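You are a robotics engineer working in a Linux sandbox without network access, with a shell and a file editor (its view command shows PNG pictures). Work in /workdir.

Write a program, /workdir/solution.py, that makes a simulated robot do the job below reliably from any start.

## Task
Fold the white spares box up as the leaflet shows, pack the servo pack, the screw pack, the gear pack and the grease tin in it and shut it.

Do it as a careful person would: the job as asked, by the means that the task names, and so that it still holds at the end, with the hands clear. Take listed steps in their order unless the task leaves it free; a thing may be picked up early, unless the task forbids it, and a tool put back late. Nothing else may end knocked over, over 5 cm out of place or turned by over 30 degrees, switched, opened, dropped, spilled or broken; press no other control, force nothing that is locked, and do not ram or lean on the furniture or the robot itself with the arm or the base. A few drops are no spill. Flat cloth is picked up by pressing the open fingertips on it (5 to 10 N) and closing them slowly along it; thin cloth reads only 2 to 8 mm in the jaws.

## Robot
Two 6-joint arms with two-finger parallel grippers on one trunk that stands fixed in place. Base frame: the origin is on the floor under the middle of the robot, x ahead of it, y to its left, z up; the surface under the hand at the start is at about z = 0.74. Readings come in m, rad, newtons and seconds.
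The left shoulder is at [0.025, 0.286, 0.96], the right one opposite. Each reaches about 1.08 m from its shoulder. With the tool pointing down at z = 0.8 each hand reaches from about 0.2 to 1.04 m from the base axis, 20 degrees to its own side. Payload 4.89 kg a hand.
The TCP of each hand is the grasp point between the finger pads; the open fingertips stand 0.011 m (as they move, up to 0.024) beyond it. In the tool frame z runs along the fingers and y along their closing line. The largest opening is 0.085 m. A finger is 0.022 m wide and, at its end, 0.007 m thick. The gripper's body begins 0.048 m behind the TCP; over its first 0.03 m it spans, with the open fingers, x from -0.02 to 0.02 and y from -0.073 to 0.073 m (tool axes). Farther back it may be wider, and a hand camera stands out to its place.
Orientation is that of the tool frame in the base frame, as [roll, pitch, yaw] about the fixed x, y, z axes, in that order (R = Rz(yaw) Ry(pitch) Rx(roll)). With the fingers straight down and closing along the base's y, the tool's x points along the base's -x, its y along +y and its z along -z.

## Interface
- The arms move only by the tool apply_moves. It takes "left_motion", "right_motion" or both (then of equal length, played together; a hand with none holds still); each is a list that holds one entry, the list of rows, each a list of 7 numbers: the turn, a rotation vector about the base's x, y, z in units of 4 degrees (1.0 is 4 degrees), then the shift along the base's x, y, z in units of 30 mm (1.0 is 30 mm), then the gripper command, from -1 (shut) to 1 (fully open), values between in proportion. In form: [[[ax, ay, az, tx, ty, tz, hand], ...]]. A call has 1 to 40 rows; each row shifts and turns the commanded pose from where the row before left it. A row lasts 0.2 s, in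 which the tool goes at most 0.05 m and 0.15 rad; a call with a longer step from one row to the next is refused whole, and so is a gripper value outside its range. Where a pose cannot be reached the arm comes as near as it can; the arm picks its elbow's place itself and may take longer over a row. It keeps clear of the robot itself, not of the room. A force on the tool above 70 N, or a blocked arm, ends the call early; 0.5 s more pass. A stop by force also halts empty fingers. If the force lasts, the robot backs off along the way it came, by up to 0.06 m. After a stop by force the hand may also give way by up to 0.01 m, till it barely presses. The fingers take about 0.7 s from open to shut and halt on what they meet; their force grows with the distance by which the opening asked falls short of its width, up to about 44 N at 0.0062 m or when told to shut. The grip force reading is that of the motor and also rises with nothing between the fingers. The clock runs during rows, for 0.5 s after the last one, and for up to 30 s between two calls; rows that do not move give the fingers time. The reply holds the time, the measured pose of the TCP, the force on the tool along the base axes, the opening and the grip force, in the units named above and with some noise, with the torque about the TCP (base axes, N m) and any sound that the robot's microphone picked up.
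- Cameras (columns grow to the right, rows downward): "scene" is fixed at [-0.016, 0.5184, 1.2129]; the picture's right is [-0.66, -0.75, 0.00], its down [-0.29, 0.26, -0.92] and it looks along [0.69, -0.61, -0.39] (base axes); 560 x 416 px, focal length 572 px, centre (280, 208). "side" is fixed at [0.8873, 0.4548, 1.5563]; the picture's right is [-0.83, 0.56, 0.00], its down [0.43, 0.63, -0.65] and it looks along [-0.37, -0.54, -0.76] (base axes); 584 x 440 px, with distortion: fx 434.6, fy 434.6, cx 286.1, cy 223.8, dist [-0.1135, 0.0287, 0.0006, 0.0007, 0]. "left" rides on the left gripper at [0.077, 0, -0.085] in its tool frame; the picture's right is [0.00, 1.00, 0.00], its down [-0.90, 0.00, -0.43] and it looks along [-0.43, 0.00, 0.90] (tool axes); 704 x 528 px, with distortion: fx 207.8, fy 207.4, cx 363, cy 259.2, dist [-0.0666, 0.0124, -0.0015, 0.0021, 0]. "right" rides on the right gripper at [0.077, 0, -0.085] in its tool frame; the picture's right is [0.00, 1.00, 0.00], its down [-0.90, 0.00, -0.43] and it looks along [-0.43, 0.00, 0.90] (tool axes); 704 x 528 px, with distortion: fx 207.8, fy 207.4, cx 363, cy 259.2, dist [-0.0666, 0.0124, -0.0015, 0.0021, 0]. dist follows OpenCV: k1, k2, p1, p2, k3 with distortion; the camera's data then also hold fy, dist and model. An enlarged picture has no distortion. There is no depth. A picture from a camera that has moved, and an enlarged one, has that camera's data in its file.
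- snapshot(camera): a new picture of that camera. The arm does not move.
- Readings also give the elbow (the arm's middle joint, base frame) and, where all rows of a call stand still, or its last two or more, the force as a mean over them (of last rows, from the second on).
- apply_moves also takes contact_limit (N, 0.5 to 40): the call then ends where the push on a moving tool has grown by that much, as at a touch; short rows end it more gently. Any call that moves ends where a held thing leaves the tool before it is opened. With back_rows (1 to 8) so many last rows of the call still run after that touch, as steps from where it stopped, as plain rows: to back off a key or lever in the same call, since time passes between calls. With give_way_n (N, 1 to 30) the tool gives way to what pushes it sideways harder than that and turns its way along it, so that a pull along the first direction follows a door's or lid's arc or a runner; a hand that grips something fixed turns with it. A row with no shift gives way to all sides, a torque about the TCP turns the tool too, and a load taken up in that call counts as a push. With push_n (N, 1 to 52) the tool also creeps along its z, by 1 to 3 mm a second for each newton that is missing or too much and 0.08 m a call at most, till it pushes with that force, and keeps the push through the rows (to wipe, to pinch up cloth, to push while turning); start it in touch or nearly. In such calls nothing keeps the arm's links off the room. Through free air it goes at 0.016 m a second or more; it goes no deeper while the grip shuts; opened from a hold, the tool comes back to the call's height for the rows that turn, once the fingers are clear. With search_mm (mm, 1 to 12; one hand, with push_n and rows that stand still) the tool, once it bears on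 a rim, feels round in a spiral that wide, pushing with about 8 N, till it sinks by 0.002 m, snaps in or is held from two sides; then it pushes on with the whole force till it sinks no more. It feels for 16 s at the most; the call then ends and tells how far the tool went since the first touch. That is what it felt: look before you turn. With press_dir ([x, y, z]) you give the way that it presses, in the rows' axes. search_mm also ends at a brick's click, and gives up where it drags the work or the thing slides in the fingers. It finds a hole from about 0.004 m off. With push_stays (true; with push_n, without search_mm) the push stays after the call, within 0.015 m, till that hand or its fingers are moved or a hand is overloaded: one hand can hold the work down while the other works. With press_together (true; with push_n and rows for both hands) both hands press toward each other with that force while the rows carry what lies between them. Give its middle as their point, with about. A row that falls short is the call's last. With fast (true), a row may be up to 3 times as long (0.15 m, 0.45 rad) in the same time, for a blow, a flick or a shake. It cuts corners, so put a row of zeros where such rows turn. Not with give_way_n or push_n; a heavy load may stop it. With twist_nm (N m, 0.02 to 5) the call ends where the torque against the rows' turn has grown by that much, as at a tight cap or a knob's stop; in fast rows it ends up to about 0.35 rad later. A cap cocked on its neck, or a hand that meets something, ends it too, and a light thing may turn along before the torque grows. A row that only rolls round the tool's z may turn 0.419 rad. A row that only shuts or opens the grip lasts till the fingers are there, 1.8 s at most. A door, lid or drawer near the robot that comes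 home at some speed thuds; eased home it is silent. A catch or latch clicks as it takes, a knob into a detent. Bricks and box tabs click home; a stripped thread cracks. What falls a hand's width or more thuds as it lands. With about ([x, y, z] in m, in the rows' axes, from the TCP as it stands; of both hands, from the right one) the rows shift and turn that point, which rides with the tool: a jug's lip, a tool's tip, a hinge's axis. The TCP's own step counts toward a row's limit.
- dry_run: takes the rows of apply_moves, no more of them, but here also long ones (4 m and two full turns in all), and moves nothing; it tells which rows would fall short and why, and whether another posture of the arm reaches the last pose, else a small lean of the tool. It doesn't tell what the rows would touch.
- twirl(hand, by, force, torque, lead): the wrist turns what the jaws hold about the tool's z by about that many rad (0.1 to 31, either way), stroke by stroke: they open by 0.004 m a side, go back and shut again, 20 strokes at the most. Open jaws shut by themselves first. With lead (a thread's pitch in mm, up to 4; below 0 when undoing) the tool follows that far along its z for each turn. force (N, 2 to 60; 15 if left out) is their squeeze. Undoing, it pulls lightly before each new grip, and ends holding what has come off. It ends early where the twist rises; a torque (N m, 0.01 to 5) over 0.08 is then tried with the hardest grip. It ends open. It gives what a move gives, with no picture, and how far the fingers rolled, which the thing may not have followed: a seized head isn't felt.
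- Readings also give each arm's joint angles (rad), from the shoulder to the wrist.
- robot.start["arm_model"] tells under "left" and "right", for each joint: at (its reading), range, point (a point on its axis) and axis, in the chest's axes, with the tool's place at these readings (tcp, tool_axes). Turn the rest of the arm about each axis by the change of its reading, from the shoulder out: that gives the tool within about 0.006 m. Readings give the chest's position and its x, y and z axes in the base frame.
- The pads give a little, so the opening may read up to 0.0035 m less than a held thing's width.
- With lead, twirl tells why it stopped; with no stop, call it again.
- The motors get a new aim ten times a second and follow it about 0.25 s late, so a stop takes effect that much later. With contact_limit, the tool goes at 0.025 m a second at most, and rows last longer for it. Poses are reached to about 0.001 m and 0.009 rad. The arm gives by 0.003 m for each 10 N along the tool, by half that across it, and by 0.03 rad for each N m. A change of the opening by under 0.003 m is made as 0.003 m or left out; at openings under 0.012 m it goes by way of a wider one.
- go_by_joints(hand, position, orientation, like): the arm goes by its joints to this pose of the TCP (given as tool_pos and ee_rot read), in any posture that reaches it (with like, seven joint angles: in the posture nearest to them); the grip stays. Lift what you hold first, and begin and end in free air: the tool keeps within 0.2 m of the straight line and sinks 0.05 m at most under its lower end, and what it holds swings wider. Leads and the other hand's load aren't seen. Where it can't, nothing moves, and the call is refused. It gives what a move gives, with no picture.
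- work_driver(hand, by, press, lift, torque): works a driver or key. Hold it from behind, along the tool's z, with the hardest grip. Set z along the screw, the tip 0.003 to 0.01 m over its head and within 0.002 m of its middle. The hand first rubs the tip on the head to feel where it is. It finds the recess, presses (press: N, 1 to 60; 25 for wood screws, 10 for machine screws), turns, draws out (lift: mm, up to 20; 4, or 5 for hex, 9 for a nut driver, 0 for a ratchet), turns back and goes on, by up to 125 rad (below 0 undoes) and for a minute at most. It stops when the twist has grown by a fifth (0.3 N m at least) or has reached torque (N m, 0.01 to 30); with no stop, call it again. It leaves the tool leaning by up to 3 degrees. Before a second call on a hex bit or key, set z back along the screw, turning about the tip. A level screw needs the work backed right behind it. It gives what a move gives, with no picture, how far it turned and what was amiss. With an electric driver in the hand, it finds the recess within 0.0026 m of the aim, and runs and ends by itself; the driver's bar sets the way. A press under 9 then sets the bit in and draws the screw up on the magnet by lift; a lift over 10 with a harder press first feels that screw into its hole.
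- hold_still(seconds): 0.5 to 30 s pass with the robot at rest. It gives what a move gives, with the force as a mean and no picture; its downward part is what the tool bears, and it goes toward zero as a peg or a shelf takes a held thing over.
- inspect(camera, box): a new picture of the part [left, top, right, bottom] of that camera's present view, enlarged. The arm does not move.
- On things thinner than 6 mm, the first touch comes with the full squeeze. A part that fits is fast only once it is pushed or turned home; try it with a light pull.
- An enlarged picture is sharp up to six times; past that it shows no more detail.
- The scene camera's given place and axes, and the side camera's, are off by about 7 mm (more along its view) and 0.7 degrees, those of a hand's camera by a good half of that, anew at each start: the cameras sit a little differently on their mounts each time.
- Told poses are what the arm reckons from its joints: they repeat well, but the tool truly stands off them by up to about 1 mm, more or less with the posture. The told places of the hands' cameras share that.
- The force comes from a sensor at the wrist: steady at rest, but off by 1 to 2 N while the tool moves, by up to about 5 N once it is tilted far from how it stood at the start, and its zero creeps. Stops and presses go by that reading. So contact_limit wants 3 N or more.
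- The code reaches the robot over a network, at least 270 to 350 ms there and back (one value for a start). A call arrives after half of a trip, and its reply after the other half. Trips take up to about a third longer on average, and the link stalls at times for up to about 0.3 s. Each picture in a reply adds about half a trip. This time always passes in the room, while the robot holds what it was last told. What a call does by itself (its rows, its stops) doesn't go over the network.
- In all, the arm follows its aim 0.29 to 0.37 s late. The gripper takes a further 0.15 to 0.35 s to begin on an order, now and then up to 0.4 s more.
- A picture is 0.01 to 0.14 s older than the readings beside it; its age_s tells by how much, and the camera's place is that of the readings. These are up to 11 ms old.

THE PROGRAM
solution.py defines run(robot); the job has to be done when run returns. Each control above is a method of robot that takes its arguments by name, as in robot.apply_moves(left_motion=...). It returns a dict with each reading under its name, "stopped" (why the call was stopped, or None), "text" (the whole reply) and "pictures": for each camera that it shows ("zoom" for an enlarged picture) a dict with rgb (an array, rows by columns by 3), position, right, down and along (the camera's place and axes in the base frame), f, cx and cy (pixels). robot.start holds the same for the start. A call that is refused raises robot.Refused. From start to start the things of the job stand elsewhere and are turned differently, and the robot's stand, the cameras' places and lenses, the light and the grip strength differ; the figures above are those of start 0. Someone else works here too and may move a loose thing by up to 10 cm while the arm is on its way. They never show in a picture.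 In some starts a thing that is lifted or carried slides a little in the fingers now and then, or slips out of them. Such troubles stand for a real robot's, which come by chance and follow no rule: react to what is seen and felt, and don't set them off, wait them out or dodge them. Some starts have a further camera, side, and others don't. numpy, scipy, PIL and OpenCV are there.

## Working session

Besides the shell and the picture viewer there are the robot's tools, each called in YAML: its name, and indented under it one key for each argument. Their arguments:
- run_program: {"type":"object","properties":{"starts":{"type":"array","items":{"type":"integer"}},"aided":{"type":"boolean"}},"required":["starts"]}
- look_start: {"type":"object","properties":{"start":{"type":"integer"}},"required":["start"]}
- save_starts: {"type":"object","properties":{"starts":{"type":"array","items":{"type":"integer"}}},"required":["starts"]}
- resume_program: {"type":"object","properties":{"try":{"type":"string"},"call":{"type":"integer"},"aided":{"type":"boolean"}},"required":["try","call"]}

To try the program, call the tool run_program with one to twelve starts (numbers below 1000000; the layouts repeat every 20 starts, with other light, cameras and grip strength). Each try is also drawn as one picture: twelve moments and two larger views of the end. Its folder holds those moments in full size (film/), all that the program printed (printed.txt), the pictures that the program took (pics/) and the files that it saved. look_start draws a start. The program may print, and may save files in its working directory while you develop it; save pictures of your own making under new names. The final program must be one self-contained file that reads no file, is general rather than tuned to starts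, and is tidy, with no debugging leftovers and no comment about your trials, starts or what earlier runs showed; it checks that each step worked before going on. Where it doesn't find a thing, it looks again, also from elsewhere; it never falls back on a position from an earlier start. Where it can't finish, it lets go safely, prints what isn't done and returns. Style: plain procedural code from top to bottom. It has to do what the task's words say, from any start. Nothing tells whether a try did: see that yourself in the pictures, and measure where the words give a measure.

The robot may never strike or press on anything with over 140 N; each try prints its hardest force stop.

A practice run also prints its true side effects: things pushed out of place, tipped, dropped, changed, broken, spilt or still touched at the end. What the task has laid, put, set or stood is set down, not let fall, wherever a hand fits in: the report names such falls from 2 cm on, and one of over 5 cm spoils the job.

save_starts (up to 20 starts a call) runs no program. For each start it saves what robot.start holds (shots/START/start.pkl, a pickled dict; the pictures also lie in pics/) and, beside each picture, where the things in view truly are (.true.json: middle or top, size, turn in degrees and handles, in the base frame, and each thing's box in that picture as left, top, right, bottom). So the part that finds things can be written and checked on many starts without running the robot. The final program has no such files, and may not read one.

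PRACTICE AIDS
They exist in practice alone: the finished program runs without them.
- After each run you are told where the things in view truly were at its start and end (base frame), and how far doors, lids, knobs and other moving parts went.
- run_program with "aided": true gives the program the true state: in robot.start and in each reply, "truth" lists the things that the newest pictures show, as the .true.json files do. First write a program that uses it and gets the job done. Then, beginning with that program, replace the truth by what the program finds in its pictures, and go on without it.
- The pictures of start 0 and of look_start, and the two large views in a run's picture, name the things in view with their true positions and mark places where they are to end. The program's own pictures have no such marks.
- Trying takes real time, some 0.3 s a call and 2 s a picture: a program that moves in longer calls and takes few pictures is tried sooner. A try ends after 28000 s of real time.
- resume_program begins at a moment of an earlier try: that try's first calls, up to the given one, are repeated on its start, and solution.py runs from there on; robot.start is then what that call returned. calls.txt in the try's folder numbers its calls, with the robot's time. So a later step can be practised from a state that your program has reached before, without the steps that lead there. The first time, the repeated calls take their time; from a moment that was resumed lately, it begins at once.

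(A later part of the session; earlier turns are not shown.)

View /workdir/m.png

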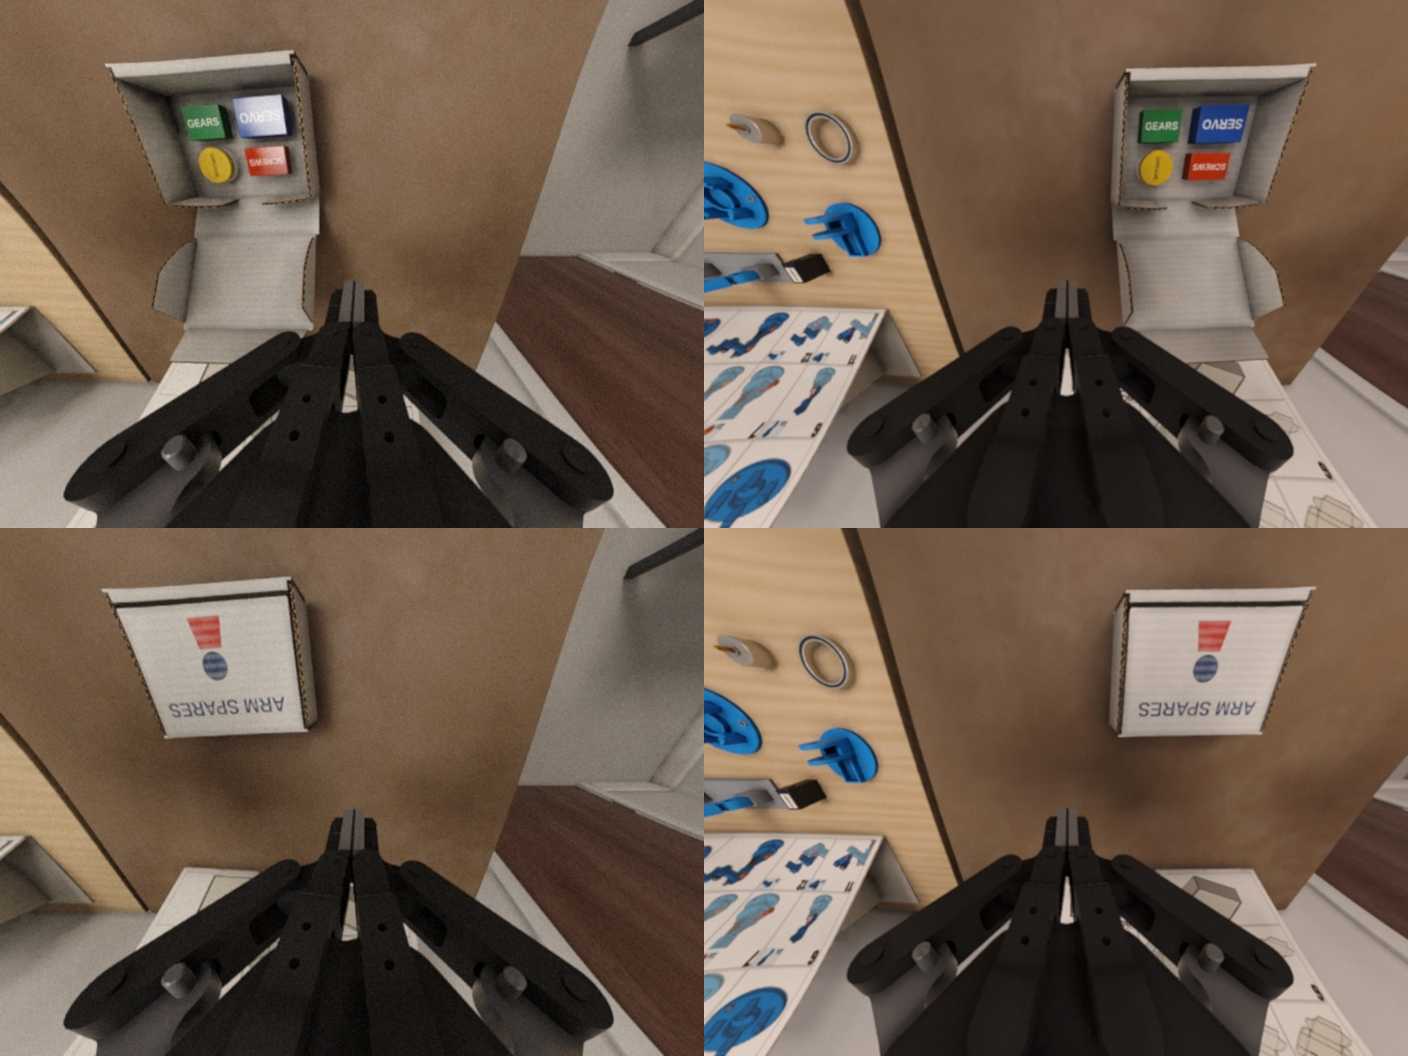

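run_program:
  starts: [110,111,112,113,114,115,116,117,118,119]

```text
start 110: the program ran to its end; ended at 874 s after 303 calls; force stops 0; side effects: none; picture: runs/063_start110/film.png
truly, at the start (base frame, m): white spares box middle [0.631, -0.005, 0.741], turned -80.0 degrees; servo pack middle [0.577, 0.193, 0.75], turned -155.0 degrees; white spares box inside top [0.633, -0.004, 0.743], turned -80.0 degrees; screw pack middle [0.559, -0.297, 0.748], turned -46.0 degrees; gear pack middle [0.661, 0.198, 0.748], turned 17.0 degrees; grease tin middle [0.714, -0.187, 0.748], turned 173.0 degrees; white spares box left back ear middle [0.699, 0.115, 0.741], turned to 0.0 degrees (shut 90.0, open 0.0); ring bearing middle [0.6, -0.435, 0.745], turned -90.0 degrees; turntable middle [0.72, -0.465, 0.766], turned -90.0 degrees; white spares box left side middle [0.613, 0.101, 0.741], turned to -0.0 degrees (shut 90.0, open 0.0); white spares box left lid wing middle [0.785, 0.119, 0.741], turned to 0.0 degrees (shut 90.0, open 0.0); white spares box right side middle [0.649, -0.11, 0.741], turned to -0.0 degrees (shut 90.0, open 0.0); white spares box right front ear middle [0.563, -0.125, 0.741], turned to -0.0 degrees (shut 90.0, open 0.0); white spares box right back ear middle [0.735, -0.095, 0.741], turned to 0.0 degrees (shut 90.0, open 0.0); white spares box left front ear middle [0.527, 0.086, 0.741], turned to -0.0 degrees (shut 90.0, open 0.0); base motor middle [0.59, -0.52, 0.755], turned -90.0 degrees
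truly, at the end (base frame, m): white spares box middle [0.538, 0.051, 0.741], turned -88.0 degrees; servo pack middle [0.515, 0.083, 0.753], turned -88.0 degrees; white spares box inside top [0.54, 0.051, 0.743], turned -88.0 degrees; screw pack middle [0.559, 0.082, 0.751], turned -88.0 degrees; gear pack middle [0.516, 0.017, 0.751], turned 92.0 degrees; grease tin middle [0.56, 0.019, 0.751], turned 175.0 degrees; white spares box left back ear middle [0.595, 0.106, 0.767], turned to 89.4 degrees (shut 90.0, open 0.0); white spares box right back ear middle [0.598, -0.001, 0.767], turned to 89.4 degrees (shut 90.0, open 0.0); white spares box right lid wing middle [0.545, -0.027, 0.774], turned to 88.5 degrees (shut 90.0, open 0.0); white spares box left lid wing middle [0.54, 0.128, 0.774], turned to 88.2 degrees (shut 90.0, open 0.0); white spares box right side middle [0.541, -0.031, 0.767], turned to 89.4 degrees (shut 90.0, open 0.0); white spares box left side middle [0.536, 0.132, 0.767], turned to 89.2 degrees (shut 90.0, open 0.0); white spares box lid middle [0.545, 0.051, 0.793], turned to 92.2 degrees (shut 90.0, open 0.0); white spares box back wall middle [0.601, 0.052, 0.767], turned to 87.5 degrees (shut 90.0, open 0.0); white spares box right front ear middle [0.481, -0.004, 0.767], turned to 89.6 degrees (shut 90.0, open 0.0); white spares box left front ear middle [0.478, 0.101, 0.767], turned to 89.6 degrees (shut 90.0, open 0.0)
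truly, parts that move: white spares box left back ear turns from 90 (shut) to 0 (open) degrees: 0 at the start, -49.5 to 154.1 on the way, 89.4 at the end; white spares box left side turns from 90 (shut) to 0 (open) degrees: -0 at the start, -0 to 153.7 on the way, 89.2 at the end; white spares box left lid wing turns from 90 (shut) to 0 (open) degrees: 0 at the start, 0 to 124.6 on the way, 88.2 at the end; white spares box right side turns from 90 (shut) to 0 (open) degrees: -0 at the start, -0 to 151.1 on the way, 89.4 at the end; white spares box right front ear turns from 90 (shut) to 0 (open) degrees: -0 at the start, -39 to 151.5 on the way, 89.6 at the end; white spares box right back ear turns from 90 (shut) to 0 (open) degrees: 0 at the start, -39.4 to 151.6 on the way, 89.4 at the end; white spares box left front ear turns from 90 (shut) to 0 (open) degrees: -0 at the start, -49.1 to 152.4 on the way, 89.6 at the end; white spares box front wall turns from 90 (shut) to 0 (open) degrees: -0 at the start, -0.1 to 90.5 on the way, 89.4 at the end
The box is folded, packed and shut.

start 111: the program ran to its end; ended at 862 s after 305 calls; force stops 0; side effects: none; picture: runs/063_start111/film.png
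truly, at the start (base frame, m): white spares box middle [0.584, -0.014, 0.741], turned 121.0 degrees; servo pack middle [0.561, 0.268, 0.75], turned -46.0 degrees; white spares box inside top [0.583, -0.015, 0.743], turned 121.0 degrees; screw pack middle [0.747, -0.224, 0.748], turned -37.0 degrees; gear pack middle [0.786, 0.215, 0.748], turned -106.0 degrees; grease tin middle [0.641, -0.219, 0.748], turned -144.0 degrees; white spares box right front ear middle [0.604, 0.123, 0.741], turned to -0.0 degrees (shut 90.0, open 0.0); white spares box left back ear middle [0.565, -0.15, 0.741], turned to 0.0 degrees (shut 90.0, open 0.0); white spares box right side middle [0.529, 0.078, 0.741], turned to -0.0 degrees (shut 90.0, open 0.0); white spares box left side middle [0.639, -0.106, 0.741], turned to -0.0 degrees (shut 90.0, open 0.0); white spares box left lid wing middle [0.486, -0.185, 0.741], turned to 0.0 degrees (shut 90.0, open 0.0); white spares box inner wall middle [0.708, 0.061, 0.741], turned to -0.0 degrees (shut 90.0, open 0.0); white spares box wall top middle [0.683, 0.046, 0.741], turned to -0.0 degrees (shut 90.0, open 0.0); white spares box front wall middle [0.659, 0.031, 0.741], turned to -0.0 degrees (shut 90.0, open 0.0); white spares box back wall middle [0.509, -0.059, 0.741], turned to -0.0 degrees (shut 90.0, open 0.0); white spares box left front ear middle [0.714, -0.06, 0.741], turned to -0.0 degrees (shut 90.0, open 0.0)
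truly, at the end (base frame, m): white spares box middle [0.526, 0.047, 0.741], turned -90.0 degrees; servo pack middle [0.504, 0.076, 0.753], turned -90.0 degrees; white spares box inside top [0.528, 0.047, 0.743], turned -90.0 degrees; screw pack middle [0.552, 0.077, 0.751], turned -90.0 degrees; gear pack middle [0.504, 0.012, 0.751], turned -89.0 degrees; grease tin middle [0.55, 0.014, 0.751], turned -145.0 degrees; white spares box left back ear middle [0.584, 0.101, 0.767], turned to 89.4 degrees (shut 90.0, open 0.0); white spares box right back ear middle [0.585, -0.005, 0.767], turned to 89.4 degrees (shut 90.0, open 0.0); white spares box left lid wing middle [0.53, 0.125, 0.774], turned to 89.2 degrees (shut 90.0, open 0.0); white spares box right lid wing middle [0.531, -0.03, 0.774], turned to 88.2 degrees (shut 90.0, open 0.0); white spares box left side middle [0.526, 0.129, 0.767], turned to 89.2 degrees (shut 90.0, open 0.0); white spares box right side middle [0.527, -0.034, 0.767], turned to 89.2 degrees (shut 90.0, open 0.0); white spares box lid middle [0.534, 0.048, 0.793], turned to 92.3 degrees (shut 90.0, open 0.0); white spares box back wall middle [0.589, 0.048, 0.767], turned to 87.5 degrees (shut 90.0, open 0.0); white spares box left front ear middle [0.468, 0.1, 0.767], turned to 89.6 degrees (shut 90.0, open 0.0); white spares box right front ear middle [0.468, -0.006, 0.767], turned to 89.6 degrees (shut 90.0, open 0.0)
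truly, parts that move: white spares box right front ear turns from 90 (shut) to 0 (open) degrees: -0 at the start, -46 to 153.9 on the way, 89.6 at the end; white spares box left back ear turns from 90 (shut) to 0 (open) degrees: 0 at the start, -45.7 to 150.9 on the way, 89.4 at the end; white spares box right side turns from 90 (shut) to 0 (open) degrees: -0 at the start, -0 to 152.9 on the way, 89.2 at the end; white spares box left side turns from 90 (shut) to 0 (open) degrees: -0 at the start, -0 to 152.7 on the way, 89.2 at the end; white spares box left lid wing turns from 90 (shut) to 0 (open) degrees: 0 at the start, 0 to 119.7 on the way, 89.2 at the end; white spares box inner wall turns from 90 (shut) to 0 (open) degrees: -0 at the start, -1.1 to 109.9 on the way, 89.6 at the end; white spares box wall top turns from 90 (shut) to 0 (open) degrees: -0 at the start, -0.7 to 89.9 on the way, 89.7 at the end; white spares box front wall turns from 90 (shut) to 0 (open) degrees: -0 at the start, -0 to 90.4 on the way, 89.4 at the end
The box is folded, packed and shut.

start 112: the program ran to its end; ended at 933 s after 330 calls; force stops 0; side effects: none; picture: runs/063_start112/film.png
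truly, at the start (base frame, m): white spares box middle [0.565, -0.032, 0.741], turned -62.0 degrees; servo pack middle [0.353, 0.095, 0.75], turned 30.0 degrees; white spares box inside top [0.567, -0.031, 0.743], turned -62.0 degrees; screw pack middle [0.938, -0.072, 0.748], turned 132.0 degrees; gear pack middle [0.604, 0.177, 0.748], turned -83.0 degrees; grease tin middle [0.677, -0.278, 0.748], turned 51.0 degrees; white spares box right front ear middle [0.537, -0.167, 0.741], turned to -0.0 degrees (shut 90.0, open 0.0); white spares box right side middle [0.615, -0.127, 0.741], turned to -0.0 degrees (shut 90.0, open 0.0); white spares box right back ear middle [0.692, -0.086, 0.741], turned to 0.0 degrees (shut 90.0, open 0.0); ring bearing middle [0.873, -0.378, 0.745], turned -45.0 degrees; white spares box left back ear middle [0.593, 0.103, 0.741], turned to 0.0 degrees (shut 90.0, open 0.0); white spares box wall top middle [0.462, -0.086, 0.741], turned to -0.0 degrees (shut 90.0, open 0.0); white spares box front wall middle [0.488, -0.072, 0.741], turned to -0.0 degrees (shut 90.0, open 0.0); white spares box left side middle [0.516, 0.063, 0.741], turned to -0.0 degrees (shut 90.0, open 0.0); white spares box inner wall middle [0.437, -0.099, 0.741], turned to -0.0 degrees (shut 90.0, open 0.0); white spares box left lid wing middle [0.673, 0.133, 0.741], turned to 0.0 degrees (shut 90.0, open 0.0)
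truly, at the end (base frame, m): white spares box middle [0.522, 0.045, 0.741], turned -90.0 degrees; servo pack middle [0.499, 0.078, 0.753], turned 92.0 degrees; white spares box inside top [0.524, 0.045, 0.743], turned -90.0 degrees; screw pack middle [0.544, 0.076, 0.751], turned 90.0 degrees; gear pack middle [0.5, 0.012, 0.751], turned -90.0 degrees; grease tin middle [0.545, 0.013, 0.751], turned 52.0 degrees; white spares box right back ear middle [0.581, -0.008, 0.767], turned to 89.4 degrees (shut 90.0, open 0.0); white spares box left back ear middle [0.58, 0.099, 0.767], turned to 89.4 degrees (shut 90.0, open 0.0); white spares box right lid wing middle [0.527, -0.033, 0.774], turned to 88.2 degrees (shut 90.0, open 0.0); white spares box left lid wing middle [0.526, 0.123, 0.774], turned to 88.1 degrees (shut 90.0, open 0.0); white spares box right side middle [0.522, -0.037, 0.767], turned to 89.3 degrees (shut 90.0, open 0.0); white spares box left side middle [0.521, 0.127, 0.767], turned to 89.3 degrees (shut 90.0, open 0.0); white spares box lid middle [0.529, 0.045, 0.793], turned to 92.4 degrees (shut 90.0, open 0.0); white spares box back wall middle [0.585, 0.045, 0.767], turned to 87.5 degrees (shut 90.0, open 0.0); white spares box right front ear middle [0.464, -0.008, 0.767], turned to 89.6 degrees (shut 90.0, open 0.0); white spares box left front ear middle [0.463, 0.097, 0.767], turned to 89.6 degrees (shut 90.0, open 0.0)
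truly, parts that move: white spares box right front ear turns from 90 (shut) to 0 (open) degrees: -0 at the start, -38.1 to 151.8 on the way, 89.6 at the end; white spares box right side turns from 90 (shut) to 0 (open) degrees: -0 at the start, -0 to 150.8 on the way, 89.3 at the end; white spares box right back ear turns from 90 (shut) to 0 (open) degrees: 0 at the start, -38.5 to 150.9 on the way, 89.4 at the end; white spares box left back ear turns from 90 (shut) to 0 (open) degrees: 0 at the start, -46.6 to 153.8 on the way, 89.4 at the end; white spares box wall top turns from 90 (shut) to 0 (open) degrees: -0 at the start, -0 to 90 on the way, 88.6 at the end; white spares box front wall turns from 90 (shut) to 0 (open) degrees: -0 at the start, -0.1 to 90.5 on the way, 89.4 at the end; white spares box left side turns from 90 (shut) to 0 (open) degrees: -0 at the start, -0 to 152.9 on the way, 89.3 at the end; white spares box inner wall turns from 90 (shut) to 0 (open) degrees: -0 at the start, -0 to 118.9 on the way, 90.6 at the end
The box is folded, packed and shut.

start 113: the program ran to its end; ended at 823 s after 296 calls; force stops 0; side effects: none; picture: runs/063_start113/film.png
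truly, at the start (base frame, m): white spares box middle [0.594, -0.001, 0.741], turned -74.0 degrees; servo pack middle [0.587, 0.229, 0.75], turned -20.0 degrees; white spares box inside top [0.596, 0.0, 0.743], turned -74.0 degrees; screw pack middle [0.496, -0.22, 0.748], turned 167.0 degrees; gear pack middle [0.77, 0.228, 0.748], turned -52.0 degrees; grease tin middle [0.619, -0.229, 0.748], turned -100.0 degrees; white spares box left side middle [0.565, 0.102, 0.741], turned to -0.0 degrees (shut 90.0, open 0.0); white spares box left back ear middle [0.648, 0.126, 0.741], turned to 0.0 degrees (shut 90.0, open 0.0); white spares box right side middle [0.624, -0.103, 0.741], turned to -0.0 degrees (shut 90.0, open 0.0); white spares box right front ear middle [0.54, -0.128, 0.741], turned to -0.0 degrees (shut 90.0, open 0.0); white spares box left front ear middle [0.481, 0.078, 0.741], turned to -0.0 degrees (shut 90.0, open 0.0); white spares box right back ear middle [0.708, -0.079, 0.741], turned to 0.0 degrees (shut 90.0, open 0.0); white spares box left lid wing middle [0.733, 0.139, 0.741], turned to 0.0 degrees (shut 90.0, open 0.0); ring bearing middle [0.55, -0.485, 0.745], turned -90.0 degrees; turntable middle [0.67, -0.515, 0.766], turned -90.0 degrees; white spares box right lid wing middle [0.786, -0.044, 0.741], turned to 0.0 degrees (shut 90.0, open 0.0)
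truly, at the end (base frame, m): white spares box middle [0.525, 0.052, 0.741], turned -90.0 degrees; servo pack middle [0.502, 0.084, 0.753], turned -89.0 degrees; white spares box inside top [0.527, 0.052, 0.743], turned -90.0 degrees; screw pack middle [0.55, 0.081, 0.751], turned 90.0 degrees; gear pack middle [0.504, 0.02, 0.751], turned 90.0 degrees; grease tin middle [0.546, 0.019, 0.751], turned -104.0 degrees; white spares box right back ear middle [0.583, -0.001, 0.767], turned to 89.4 degrees (shut 90.0, open 0.0); white spares box left back ear middle [0.584, 0.105, 0.767], turned to 89.4 degrees (shut 90.0, open 0.0); white spares box right lid wing middle [0.529, -0.025, 0.774], turned to 88.4 degrees (shut 90.0, open 0.0); white spares box left lid wing middle [0.529, 0.13, 0.774], turned to 88.4 degrees (shut 90.0, open 0.0); white spares box right side middle [0.525, -0.03, 0.767], turned to 89.2 degrees (shut 90.0, open 0.0); white spares box left side middle [0.525, 0.134, 0.767], turned to 89.2 degrees (shut 90.0, open 0.0); white spares box lid middle [0.532, 0.052, 0.793], turned to 92.2 degrees (shut 90.0, open 0.0); white spares box back wall middle [0.588, 0.052, 0.767], turned to 87.5 degrees (shut 90.0, open 0.0); white spares box right front ear middle [0.467, 0.0, 0.767], turned to 89.6 degrees (shut 90.0, open 0.0); white spares box left front ear middle [0.467, 0.105, 0.767], turned to 89.6 degrees (shut 90.0, open 0.0)
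truly, parts that move: white spares box left side turns from 90 (shut) to 0 (open) degrees: -0 at the start, -0 to 152.5 on the way, 89.2 at the end; white spares box left back ear turns from 90 (shut) to 0 (open) degrees: 0 at the start, -45.1 to 152.6 on the way, 89.4 at the end; white spares box right side turns from 90 (shut) to 0 (open) degrees: -0 at the start, -0 to 152.2 on the way, 89.2 at the end; white spares box right front ear turns from 90 (shut) to 0 (open) degrees: -0 at the start, -43.5 to 151.3 on the way, 89.6 at the end; white spares box left front ear turns from 90 (shut) to 0 (open) degrees: -0 at the start, -44.7 to 152.8 on the way, 89.6 at the end; white spares box right back ear turns from 90 (shut) to 0 (open) degrees: 0 at the start, -43.9 to 151 on the way, 89.4 at the end; white spares box left lid wing turns from 90 (shut) to 0 (open) degrees: 0 at the start, 0 to 119.2 on the way, 88.4 at the end; white spares box right lid wing turns from 90 (shut) to 0 (open) degrees: 0 at the start, 0 to 119.7 on the way, 88.4 at the end
The box is folded, packed and shut.

start 114: the program ran to its end; ended at 892 s after 331 calls; force stops 0; side effects: none; picture: runs/063_start114/film.png
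truly, at the start (base frame, m): white spares box middle [0.522, -0.01, 0.741], turned -100.0 degrees; servo pack middle [0.729, 0.175, 0.75], turned -23.0 degrees; white spares box inside top [0.524, -0.01, 0.743], turned -100.0 degrees; screw pack middle [0.396, -0.177, 0.748], turned -82.0 degrees; gear pack middle [0.625, 0.203, 0.748], turned 49.0 degrees; grease tin middle [0.613, -0.224, 0.748], turned 167.0 degrees; white spares box right lid wing middle [0.675, -0.134, 0.741], turned to 0.0 degrees (shut 90.0, open 0.0); white spares box right back ear middle [0.589, -0.13, 0.741], turned to 0.0 degrees (shut 90.0, open 0.0); white spares box left back ear middle [0.626, 0.08, 0.741], turned to 0.0 degrees (shut 90.0, open 0.0); white spares box lid middle [0.689, -0.039, 0.741], turned to -0.0 degrees (shut 90.0, open 0.0); white spares box right side middle [0.503, -0.115, 0.741], turned to -0.0 degrees (shut 90.0, open 0.0); white spares box left lid wing middle [0.708, 0.054, 0.741], turned to 0.0 degrees (shut 90.0, open 0.0); white spares box lid flap middle [0.765, -0.053, 0.741], turned to 0.0 degrees (shut 90.0, open 0.0); white spares box back wall middle [0.608, -0.025, 0.741], turned to -0.0 degrees (shut 90.0, open 0.0); white spares box left side middle [0.541, 0.096, 0.741], turned to -0.0 degrees (shut 90.0, open 0.0); turntable middle [0.62, -0.465, 0.766], turned -90.0 degrees
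truly, at the end (base frame, m): white spares box middle [0.52, 0.05, 0.741], turned -89.0 degrees; servo pack middle [0.497, 0.081, 0.753], turned 91.0 degrees; white spares box inside top [0.522, 0.05, 0.743], turned -89.0 degrees; screw pack middle [0.543, 0.079, 0.751], turned -89.0 degrees; gear pack middle [0.499, 0.016, 0.751], turned 90.0 degrees; white spares box left back ear middle [0.578, 0.104, 0.767], turned to 89.4 degrees (shut 90.0, open 0.0); white spares box right back ear middle [0.58, -0.003, 0.767], turned to 89.4 degrees (shut 90.0, open 0.0); white spares box right lid wing middle [0.526, -0.028, 0.774], turned to 88.2 degrees (shut 90.0, open 0.0); white spares box left lid wing middle [0.524, 0.127, 0.774], turned to 88.8 degrees (shut 90.0, open 0.0); white spares box right side middle [0.521, -0.032, 0.767], turned to 89.3 degrees (shut 90.0, open 0.0); white spares box left side middle [0.519, 0.132, 0.767], turned to 89.3 degrees (shut 90.0, open 0.0); white spares box lid middle [0.528, 0.05, 0.793], turned to 92.4 degrees (shut 90.0, open 0.0); white spares box back wall middle [0.583, 0.051, 0.767], turned to 87.5 degrees (shut 90.0, open 0.0); white spares box right front ear middle [0.463, -0.003, 0.767], turned to 89.6 degrees (shut 90.0, open 0.0); white spares box left front ear middle [0.461, 0.102, 0.767], turned to 89.6 degrees (shut 90.0, open 0.0); white spares box wall top middle [0.462, 0.049, 0.793], turned to 90.2 degrees (shut 90.0, open 0.0)
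truly, parts that move: white spares box right lid wing turns from 90 (shut) to 0 (open) degrees: 0 at the start, 0 to 119.1 on the way, 88.2 at the end; white spares box right back ear turns from 90 (shut) to 0 (open) degrees: 0 at the start, -48.5 to 153.1 on the way, 89.4 at the end; white spares box left back ear turns from 90 (shut) to 0 (open) degrees: 0 at the start, -43.2 to 152.1 on the way, 89.4 at the end; white spares box lid turns from 90 (shut) to 0 (open) degrees: -0 at the start, -0.1 to 92.4 on the way, 92.4 at the end; white spares box right side turns from 90 (shut) to 0 (open) degrees: -0 at the start, -0 to 153.4 on the way, 89.3 at the end; white spares box left lid wing turns from 90 (shut) to 0 (open) degrees: 0 at the start, 0 to 129 on the way, 88.8 at the end; white spares box lid flap turns from 90 (shut) to 0 (open) degrees: 0 at the start, 0 to 102 on the way, 87.4 at the end; white spares box back wall turns from 90 (shut) to 0 (open) degrees: -0 at the start, -0.9 to 90.5 on the way, 87.5 at the end
The box is folded, packed and shut.

start 115: the program ran to its end; ended at 896 s after 316 calls; force stops 0; side effects: none; picture: runs/063_start115/film.png
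truly, at the start (base frame, m): white spares box middle [0.622, -0.037, 0.741], turned -58.0 degrees; servo pack middle [0.447, 0.124, 0.75], turned 81.0 degrees; white spares box inside top [0.623, -0.036, 0.743], turned -58.0 degrees; screw pack middle [0.82, -0.202, 0.748], turned -120.0 degrees; gear pack middle [0.64, 0.171, 0.748], turned 144.0 degrees; grease tin middle [0.899, -0.06, 0.748], turned -143.0 degrees; box leaflet middle [0.852, 0.23, 0.883], turned -45.0 degrees; white spares box right front ear middle [0.604, -0.174, 0.741], turned to -0.0 degrees (shut 90.0, open 0.0); white spares box left lid wing middle [0.718, 0.135, 0.741], turned to 0.0 degrees (shut 90.0, open 0.0); white spares box left back ear middle [0.639, 0.1, 0.741], turned to 0.0 degrees (shut 90.0, open 0.0); white spares box right side middle [0.678, -0.128, 0.741], turned to -0.0 degrees (shut 90.0, open 0.0); white spares box inner wall middle [0.499, -0.113, 0.741], turned to -0.0 degrees (shut 90.0, open 0.0); white spares box wall top middle [0.523, -0.098, 0.741], turned to -0.0 degrees (shut 90.0, open 0.0); white spares box front wall middle [0.548, -0.083, 0.741], turned to -0.0 degrees (shut 90.0, open 0.0); white spares box left side middle [0.565, 0.055, 0.741], turned to -0.0 degrees (shut 90.0, open 0.0); white spares box right back ear middle [0.752, -0.082, 0.741], turned to 0.0 degrees (shut 90.0, open 0.0)
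truly, at the end (base frame, m): white spares box middle [0.521, 0.037, 0.741], turned -92.0 degrees; servo pack middle [0.498, 0.07, 0.753], turned 89.0 degrees; white spares box inside top [0.522, 0.037, 0.743], turned -92.0 degrees; screw pack middle [0.545, 0.067, 0.751], turned -92.0 degrees; gear pack middle [0.496, 0.005, 0.751], turned -92.0 degrees; grease tin middle [0.542, 0.004, 0.751], turned -147.0 degrees; white spares box right back ear middle [0.578, -0.018, 0.767], turned to 89.5 degrees (shut 90.0, open 0.0); white spares box left back ear middle [0.581, 0.089, 0.767], turned to 89.5 degrees (shut 90.0, open 0.0); white spares box left lid wing middle [0.527, 0.115, 0.774], turned to 88.4 degrees (shut 90.0, open 0.0); white spares box right lid wing middle [0.523, -0.04, 0.774], turned to 88.4 degrees (shut 90.0, open 0.0); white spares box left side middle [0.523, 0.119, 0.767], turned to 89.2 degrees (shut 90.0, open 0.0); white spares box right side middle [0.518, -0.044, 0.767], turned to 89.2 degrees (shut 90.0, open 0.0); white spares box lid middle [0.528, 0.037, 0.793], turned to 92.1 degrees (shut 90.0, open 0.0); white spares box back wall middle [0.584, 0.036, 0.767], turned to 87.5 degrees (shut 90.0, open 0.0); white spares box left front ear middle [0.464, 0.092, 0.767], turned to 89.6 degrees (shut 90.0, open 0.0); white spares box right front ear middle [0.461, -0.013, 0.767], turned to 89.6 degrees (shut 90.0, open 0.0)
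truly, parts that move: white spares box right front ear turns from 90 (shut) to 0 (open) degrees: -0 at the start, -35.1 to 150.9 on the way, 89.6 at the end; white spares box left lid wing turns from 90 (shut) to 0 (open) degrees: 0 at the start, 0 to 121.3 on the way, 88.4 at the end; white spares box left back ear turns from 90 (shut) to 0 (open) degrees: 0 at the start, -43 to 152.4 on the way, 89.5 at the end; white spares box right side turns from 90 (shut) to 0 (open) degrees: -0 at the start, -0 to 150.1 on the way, 89.2 at the end; white spares box inner wall turns from 90 (shut) to 0 (open) degrees: -0 at the start, -0 to 126.3 on the way, 92.4 at the end; white spares box wall top turns from 90 (shut) to 0 (open) degrees: -0 at the start, -0 to 87.1 on the way, 86.8 at the end; white spares box front wall turns from 90 (shut) to 0 (open) degrees: -0 at the start, -0 to 90.6 on the way, 89.4 at the end; white spares box left side turns from 90 (shut) to 0 (open) degrees: -0 at the start, -0 to 152 on the way, 89.2 at the end
The box is folded, packed and shut.

start 116: the program ran to its end; ended at 866 s after 303 calls; force stops 0; side effects: none; picture: runs/063_start116/film.png
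truly, at the start (base frame, m): white spares box middle [0.573, 0.023, 0.741], turned -58.0 degrees; servo pack middle [0.714, 0.28, 0.75], turned 173.0 degrees; white spares box inside top [0.575, 0.024, 0.743], turned -58.0 degrees; screw pack middle [0.686, -0.258, 0.748], turned -156.0 degrees; gear pack middle [0.507, 0.199, 0.748], turned -90.0 degrees; grease tin middle [0.662, -0.158, 0.748], turned -166.0 degrees; white spares box left lid wing middle [0.67, 0.194, 0.741], turned to 0.0 degrees (shut 90.0, open 0.0); white spares box left back ear middle [0.591, 0.159, 0.741], turned to 0.0 degrees (shut 90.0, open 0.0); white spares box right front ear middle [0.555, -0.114, 0.741], turned to -0.0 degrees (shut 90.0, open 0.0); white spares box left side middle [0.517, 0.114, 0.741], turned to -0.0 degrees (shut 90.0, open 0.0); white spares box lid middle [0.717, 0.111, 0.741], turned to -0.0 degrees (shut 90.0, open 0.0); white spares box lid flap middle [0.783, 0.152, 0.741], turned to 0.0 degrees (shut 90.0, open 0.0); white spares box back wall middle [0.648, 0.068, 0.741], turned to -0.0 degrees (shut 90.0, open 0.0); white spares box right side middle [0.629, -0.069, 0.741], turned to -0.0 degrees (shut 90.0, open 0.0); white spares box inner wall middle [0.45, -0.053, 0.741], turned to -0.0 degrees (shut 90.0, open 0.0); white spares box wall top middle [0.474, -0.038, 0.741], turned to -0.0 degrees (shut 90.0, open 0.0)
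truly, at the end (base frame, m): white spares box middle [0.528, 0.05, 0.741], turned -90.0 degrees; servo pack middle [0.507, 0.081, 0.753], turned 91.0 degrees; white spares box inside top [0.529, 0.05, 0.743], turned -90.0 degrees; screw pack middle [0.553, 0.08, 0.751], turned -90.0 degrees; gear pack middle [0.506, 0.016, 0.751], turned -89.0 degrees; grease tin middle [0.55, 0.018, 0.751], turned -166.0 degrees; white spares box right back ear middle [0.586, -0.003, 0.767], turned to 89.4 degrees (shut 90.0, open 0.0); white spares box left back ear middle [0.586, 0.104, 0.767], turned to 89.4 degrees (shut 90.0, open 0.0); white spares box right lid wing middle [0.532, -0.028, 0.775], turned to 88.2 degrees (shut 90.0, open 0.0); white spares box left lid wing middle [0.531, 0.128, 0.775], turned to 88.2 degrees (shut 90.0, open 0.0); white spares box right side middle [0.528, -0.032, 0.767], turned to 89.2 degrees (shut 90.0, open 0.0); white spares box left side middle [0.527, 0.132, 0.767], turned to 89.2 degrees (shut 90.0, open 0.0); white spares box lid middle [0.535, 0.05, 0.794], turned to 91.5 degrees (shut 90.0, open 0.0); white spares box back wall middle [0.59, 0.05, 0.767], turned to 87.4 degrees (shut 90.0, open 0.0); white spares box right front ear middle [0.47, -0.003, 0.767], turned to 89.6 degrees (shut 90.0, open 0.0); white spares box left front ear middle [0.469, 0.102, 0.767], turned to 89.6 degrees (shut 90.0, open 0.0)
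truly, parts that move: white spares box left lid wing turns from 90 (shut) to 0 (open) degrees: 0 at the start, 0 to 117.8 on the way, 88.2 at the end; white spares box left back ear turns from 90 (shut) to 0 (open) degrees: 0 at the start, -44.2 to 151.1 on the way, 89.4 at the end; white spares box right front ear turns from 90 (shut) to 0 (open) degrees: -0 at the start, -40.3 to 151.9 on the way, 89.6 at the end; white spares box left side turns from 90 (shut) to 0 (open) degrees: -0 at the start, -0 to 152.3 on the way, 89.2 at the end; white spares box lid turns from 90 (shut) to 0 (open) degrees: -0 at the start, -0.1 to 91.5 on the way, 91.5 at the end; white spares box lid flap turns from 90 (shut) to 0 (open) degrees: 0 at the start, 0 to 101.5 on the way, 88.1 at the end; white spares box back wall turns from 90 (shut) to 0 (open) degrees: -0 at the start, -0.8 to 90.5 on the way, 87.4 at the end; white spares box right side turns from 90 (shut) to 0 (open) degrees: -0 at the start, -0 to 151.4 on the way, 89.2 at the end
The box is folded, packed and shut.

start 117: the program ran to its end; ended at 972 s after 348 calls; force stops 0; side effects: none; picture: runs/063_start117/film.png
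truly, at the start (base frame, m): white spares box middle [0.547, 0.05, 0.741], turned 108.0 degrees; servo pack middle [0.505, 0.248, 0.75], turned 60.0 degrees; white spares box inside top [0.545, 0.049, 0.743], turned 108.0 degrees; screw pack middle [0.651, -0.144, 0.748], turned -128.0 degrees; gear pack middle [0.578, 0.292, 0.748], turned 38.0 degrees; grease tin middle [0.576, -0.151, 0.748], turned -173.0 degrees; white spares box left back ear middle [0.498, -0.079, 0.741], turned to 0.0 degrees (shut 90.0, open 0.0); white spares box right front ear middle [0.596, 0.179, 0.741], turned to -0.0 degrees (shut 90.0, open 0.0); white spares box left side middle [0.581, -0.052, 0.741], turned to -0.0 degrees (shut 90.0, open 0.0); white spares box left lid wing middle [0.414, -0.096, 0.741], turned to 0.0 degrees (shut 90.0, open 0.0); white spares box right side middle [0.513, 0.151, 0.741], turned to -0.0 degrees (shut 90.0, open 0.0); white spares box inner wall middle [0.684, 0.095, 0.741], turned to -0.0 degrees (shut 90.0, open 0.0); white spares box left front ear middle [0.664, -0.024, 0.741], turned to -0.0 degrees (shut 90.0, open 0.0); white spares box wall top middle [0.657, 0.086, 0.741], turned to -0.0 degrees (shut 90.0, open 0.0); white spares box back wall middle [0.464, 0.022, 0.741], turned to -0.0 degrees (shut 90.0, open 0.0); white spares box front wall middle [0.63, 0.077, 0.741], turned to -0.0 degrees (shut 90.0, open 0.0)
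truly, at the end (base frame, m): white spares box middle [0.523, 0.045, 0.741], turned -90.0 degrees; servo pack middle [0.501, 0.074, 0.753], turned 91.0 degrees; white spares box inside top [0.525, 0.045, 0.743], turned -90.0 degrees; screw pack middle [0.546, 0.074, 0.751], turned -90.0 degrees; gear pack middle [0.501, 0.01, 0.751], turned -90.0 degrees; grease tin middle [0.543, 0.012, 0.751], turned -170.0 degrees; white spares box left back ear middle [0.581, 0.099, 0.767], turned to 89.5 degrees (shut 90.0, open 0.0); white spares box right back ear middle [0.582, -0.008, 0.767], turned to 89.4 degrees (shut 90.0, open 0.0); white spares box left lid wing middle [0.527, 0.123, 0.774], turned to 88.7 degrees (shut 90.0, open 0.0); white spares box right lid wing middle [0.528, -0.033, 0.774], turned to 88.0 degrees (shut 90.0, open 0.0); white spares box left side middle [0.522, 0.127, 0.767], turned to 89.2 degrees (shut 90.0, open 0.0); white spares box right side middle [0.524, -0.037, 0.767], turned to 89.5 degrees (shut 90.0, open 0.0); white spares box lid middle [0.53, 0.045, 0.793], turned to 92.4 degrees (shut 90.0, open 0.0); white spares box back wall middle [0.586, 0.046, 0.767], turned to 87.5 degrees (shut 90.0, open 0.0); white spares box left front ear middle [0.464, 0.097, 0.767], turned to 89.6 degrees (shut 90.0, open 0.0); white spares box right front ear middle [0.465, -0.008, 0.767], turned to 89.6 degrees (shut 90.0, open 0.0)
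truly, parts that move: white spares box left back ear turns from 90 (shut) to 0 (open) degrees: 0 at the start, -40.5 to 151.4 on the way, 89.5 at the end; white spares box right front ear turns from 90 (shut) to 0 (open) degrees: -0 at the start, -39.9 to 153.1 on the way, 89.6 at the end; white spares box left side turns from 90 (shut) to 0 (open) degrees: -0 at the start, -0 to 151.3 on the way, 89.2 at the end; white spares box left lid wing turns from 90 (shut) to 0 (open) degrees: 0 at the start, 0 to 120.8 on the way, 88.7 at the end; white spares box right side turns from 90 (shut) to 0 (open) degrees: -0 at the start, -0 to 151.3 on the way, 89.5 at the end; white spares box inner wall turns from 90 (shut) to 0 (open) degrees: -0 at the start, -0 to 110.2 on the way, 90.3 at the end; white spares box left front ear turns from 90 (shut) to 0 (open) degrees: -0 at the start, -40.1 to 151.7 on the way, 89.6 at the end; white spares box wall top turns from 90 (shut) to 0 (open) degrees: -0 at the start, -0 to 89 on the way, 88.9 at the end
The box is folded, packed and shut.

start 118: the program ran to its end; ended at 866 s after 302 calls; force stops 0; side effects: none; picture: runs/063_start118/film.png
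truly, at the start (base frame, m): white spares box middle [0.619, 0.141, 0.741], turned -100.0 degrees; servo pack middle [0.464, 0.409, 0.75], turned 139.0 degrees; white spares box inside top [0.621, 0.141, 0.743], turned -100.0 degrees; screw pack middle [0.738, -0.116, 0.748], turned -20.0 degrees; gear pack middle [0.816, 0.286, 0.748], turned -117.0 degrees; grease tin middle [0.5, -0.013, 0.748], turned -112.0 degrees; white spares box right side middle [0.601, 0.035, 0.741], turned to -0.0 degrees (shut 90.0, open 0.0); white spares box right front ear middle [0.515, 0.05, 0.741], turned to -0.0 degrees (shut 90.0, open 0.0); ring bearing middle [0.55, -0.335, 0.745], turned -90.0 degrees; white spares box right back ear middle [0.686, 0.021, 0.741], turned to 0.0 degrees (shut 90.0, open 0.0); white spares box left front ear middle [0.551, 0.261, 0.741], turned to -0.0 degrees (shut 90.0, open 0.0); turntable middle [0.67, -0.365, 0.766], turned -90.0 degrees; white spares box right lid wing middle [0.772, 0.017, 0.741], turned to 0.0 degrees (shut 90.0, open 0.0); white spares box left side middle [0.637, 0.247, 0.741], turned to -0.0 degrees (shut 90.0, open 0.0); base motor middle [0.54, -0.42, 0.755], turned -90.0 degrees; white spares box front wall middle [0.533, 0.156, 0.741], turned to -0.0 degrees (shut 90.0, open 0.0)
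truly, at the end (base frame, m): white spares box middle [0.521, 0.046, 0.741], turned -89.0 degrees; servo pack middle [0.497, 0.078, 0.753], turned 92.0 degrees; white spares box inside top [0.523, 0.046, 0.743], turned -89.0 degrees; screw pack middle [0.543, 0.076, 0.751], turned -89.0 degrees; gear pack middle [0.501, 0.013, 0.751], turned -89.0 degrees; grease tin middle [0.543, 0.014, 0.751], turned -109.0 degrees; white spares box left back ear middle [0.579, 0.1, 0.767], turned to 89.4 degrees (shut 90.0, open 0.0); white spares box right back ear middle [0.581, -0.006, 0.767], turned to 89.4 degrees (shut 90.0, open 0.0); white spares box right lid wing middle [0.527, -0.031, 0.774], turned to 88.0 degrees (shut 90.0, open 0.0); white spares box left lid wing middle [0.524, 0.124, 0.774], turned to 88.1 degrees (shut 90.0, open 0.0); white spares box right side middle [0.523, -0.036, 0.767], turned to 89.6 degrees (shut 90.0, open 0.0); white spares box left side middle [0.52, 0.128, 0.767], turned to 89.3 degrees (shut 90.0, open 0.0); white spares box lid middle [0.529, 0.046, 0.793], turned to 92.3 degrees (shut 90.0, open 0.0); white spares box back wall middle [0.584, 0.047, 0.767], turned to 87.5 degrees (shut 90.0, open 0.0); white spares box right front ear middle [0.464, -0.007, 0.767], turned to 89.6 degrees (shut 90.0, open 0.0); white spares box left front ear middle [0.462, 0.098, 0.767], turned to 89.6 degrees (shut 90.0, open 0.0)
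truly, parts that move: white spares box right side turns from 90 (shut) to 0 (open) degrees: -0 at the start, -0 to 153.4 on the way, 89.6 at the end; white spares box right front ear turns from 90 (shut) to 0 (open) degrees: -0 at the start, -47.8 to 152.5 on the way, 89.6 at the end; white spares box right back ear turns from 90 (shut) to 0 (open) degrees: 0 at the start, -48.2 to 152.4 on the way, 89.4 at the end; white spares box left front ear turns from 90 (shut) to 0 (open) degrees: -0 at the start, -43.9 to 151.5 on the way, 89.6 at the end; white spares box right lid wing turns from 90 (shut) to 0 (open) degrees: 0 at the start, 0 to 120.1 on the way, 88 at the end; white spares box left side turns from 90 (shut) to 0 (open) degrees: -0 at the start, -0 to 152.3 on the way, 89.3 at the end; white spares box front wall turns from 90 (shut) to 0 (open) degrees: -0 at the start, -0 to 90.3 on the way, 89.4 at the end; white spares box wall top turns from 90 (shut) to 0 (open) degrees: -0 at the start, -0.6 to 91.5 on the way, 91.2 at the end
The box is folded, packed and shut.

start 119: the program ran to its end; ended at 832 s after 289 calls; force stops 0; side effects: none; picture: runs/063_start119/film.png
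truly, at the start (base frame, m): white spares box middle [0.569, 0.09, 0.741], turned -74.0 degrees; servo pack middle [0.503, 0.323, 0.75], turned 28.0 degrees; white spares box inside top [0.57, 0.091, 0.743], turned -74.0 degrees; screw pack middle [0.571, -0.236, 0.748], turned -15.0 degrees; gear pack middle [0.481, 0.243, 0.748], turned 15.0 degrees; grease tin middle [0.753, -0.1, 0.748], turned -72.0 degrees; white spares box left back ear middle [0.623, 0.217, 0.741], turned to 0.0 degrees (shut 90.0, open 0.0); white spares box left side middle [0.54, 0.194, 0.741], turned to -0.0 degrees (shut 90.0, open 0.0); white spares box left lid wing middle [0.708, 0.229, 0.741], turned to 0.0 degrees (shut 90.0, open 0.0); white spares box left front ear middle [0.455, 0.17, 0.741], turned to -0.0 degrees (shut 90.0, open 0.0); turntable middle [0.62, -0.415, 0.766], turned -90.0 degrees; white spares box back wall middle [0.653, 0.114, 0.741], turned to -0.0 degrees (shut 90.0, open 0.0); white spares box right side middle [0.597, -0.013, 0.741], turned to 0.0 degrees (shut 90.0, open 0.0); white spares box lid middle [0.731, 0.136, 0.741], turned to -0.0 degrees (shut 90.0, open 0.0); ring bearing middle [0.5, -0.385, 0.745], turned -90.0 degrees; white spares box right back ear middle [0.681, 0.011, 0.741], turned to 0.0 degrees (shut 90.0, open 0.0)
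truly, at the end (base frame, m): white spares box middle [0.515, 0.041, 0.741], turned -90.0 degrees; servo pack middle [0.491, 0.07, 0.753], turned 89.0 degrees; white spares box inside top [0.516, 0.041, 0.743], turned -90.0 degrees; screw pack middle [0.537, 0.069, 0.751], turned 89.0 degrees; gear pack middle [0.491, 0.005, 0.751], turned 89.0 degrees; grease tin middle [0.535, 0.005, 0.751], turned -102.0 degrees; white spares box left back ear middle [0.574, 0.094, 0.767], turned to 89.4 degrees (shut 90.0, open 0.0); white spares box right back ear middle [0.573, -0.012, 0.767], turned to 89.4 degrees (shut 90.0, open 0.0); white spares box left lid wing middle [0.519, 0.119, 0.774], turned to 88.2 degrees (shut 90.0, open 0.0); white spares box right lid wing middle [0.518, -0.037, 0.774], turned to 88.0 degrees (shut 90.0, open 0.0); white spares box left side middle [0.515, 0.123, 0.767], turned to 89.2 degrees (shut 90.0, open 0.0); white spares box right side middle [0.514, -0.041, 0.767], turned to 89.5 degrees (shut 90.0, open 0.0); white spares box lid middle [0.522, 0.041, 0.793], turned to 92.1 degrees (shut 90.0, open 0.0); white spares box back wall middle [0.577, 0.041, 0.767], turned to 87.5 degrees (shut 90.0, open 0.0); white spares box left front ear middle [0.457, 0.094, 0.767], turned to 89.6 degrees (shut 90.0, open 0.0); white spares box right front ear middle [0.456, -0.011, 0.767], turned to 89.6 degrees (shut 90.0, open 0.0)
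truly, parts that move: white spares box left back ear turns from 90 (shut) to 0 (open) degrees: 0 at the start, -36.9 to 150.2 on the way, 89.4 at the end; white spares box left side turns from 90 (shut) to 0 (open) degrees: -0 at the start, -0 to 150.5 on the way, 89.2 at the end; white spares box left lid wing turns from 90 (shut) to 0 (open) degrees: 0 at the start, 0 to 120.4 on the way, 88.2 at the end; white spares box left front ear turns from 90 (shut) to 0 (open) degrees: -0 at the start, -36.5 to 151.8 on the way, 89.6 at the end; white spares box back wall turns from 90 (shut) to 0 (open) degrees: -0 at the start, -0.9 to 90.5 on the way, 87.5 at the end; white spares box right side turns from 90 (shut) to 0 (open) degrees: 0 at the start, 0 to 153.2 on the way, 89.5 at the end; white spares box lid turns from 90 (shut) to 0 (open) degrees: -0 at the start, -0.1 to 92.1 on the way, 92.1 at the end; white spares box right back ear turns from 90 (shut) to 0 (open) degrees: 0 at the start, -47.6 to 154 on the way, 89.4 at the end
Trouble: the box has been moved.
The box is folded, packed and shut.
```

```bash
cd /workdir && cat > chk.py <<'E'
import sys,glob,json,numpy as np
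from PIL import Image,ImageDraw
runs=sorted(sum((glob.glob('runs/%s_start*'%r) for r in sys.argv[1:]),[]))
tiles=[]
for r in runs:
    L=sorted(glob.glob(r+'/pics/*_left.png'),key=lambda f:int(f.split('/')[-1].split('_')[0]))
    R=sorted(glob.glob(r+'/pics/*_right.png'),key=lambda f:int(f.split('/')[-1].split('_')[0]))
    a=Image.open(L[-3]).crop((70,20,370,280)).resize((180,156)); b=Image.open(R[-1]).crop((350,20,650,280)).resize((180,156))
    t=Image.new('RGB',(360,156)); t.paste(a,(0,0)); t.paste(b,(180,0)); ImageDraw.Draw(t).text((3,143),r.split('start')[1],fill=(255,255,0)); tiles.append(t)
m=Image.new('RGB',(4*360,156*((len(tiles)+3)//4)))
for i,t in enumerate(tiles): m.paste(t,((i%4)*360,(i//4)*156))
m.save('m.png')
E
python3 chk.py 062 063; for s in 062_start103 063_start119; do echo $s; cat runs/$s/printed.txt; tail -42 runs/$s/calls.txt | awk '{printf "%s:%s:%s ",$1,$2,substr($4,1,4)}'; echo; done
```

```text
062_start103
Trouble: the box has been moved.
The box is folded, packed and shut.
259:736.9:appl 260:737.2:snap 261:741.3:appl 262:741.6:snap 263:742.2:snap 264:745.7:appl 265:748.4:appl 266:748.7:snap 267:750.3:appl 268:752.4:appl 269:755.0:appl 270:759.5:appl 271:763.1:appl 272:765.6:appl 273:765.9:snap 274:769.4:appl 275:769.8:snap 276:770.3:snap 277:775.1:appl 278:775.4:snap 279:777.4:appl 280:779.0:appl 281:787.9:appl 282:790.2:appl 283:792.7:appl 284:793.0:snap 285:797.2:appl 286:800.5:appl 287:803.8:appl 288:807.3:appl 289:808.7:appl 290:812.0:appl 291:814.2:appl 292:819.9:appl 293:822.0:appl 294:824.5:appl 295:829.0:appl 296:830.7:appl 297:834.9:appl 298:838.8:appl 299:839.1:snap 300:839.6:snap 
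063_start119
Trouble: the box has been moved.
The box is folded, packed and shut.
248:725.1:appl 249:725.4:snap 250:729.5:appl 251:729.9:snap 252:730.4:snap 253:734.0:appl 254:736.7:appl 255:737.1:snap 256:738.7:appl 257:741.0:appl 258:743.4:appl 259:750.1:appl 260:753.6:appl 261:756.3:appl 262:756.6:snap 263:760.1:appl 264:760.5:snap 265:761.1:snap 266:766.0:appl 267:766.3:snap 268:768.2:appl 269:769.8:appl 270:778.8:appl 271:781.0:appl 272:783.5:appl 273:783.9:snap 274:788.0:appl 275:791.4:appl 276:794.8:appl 277:798.4:appl 278:799.9:appl 279:803.3:appl 280:805.5:appl 281:811.3:appl 282:813.5:appl 283:816.1:appl 284:820.7:appl 285:822.5:appl 286:826.6:appl 287:830.6:appl 288:830.9:snap 289:831.5:snap 
```

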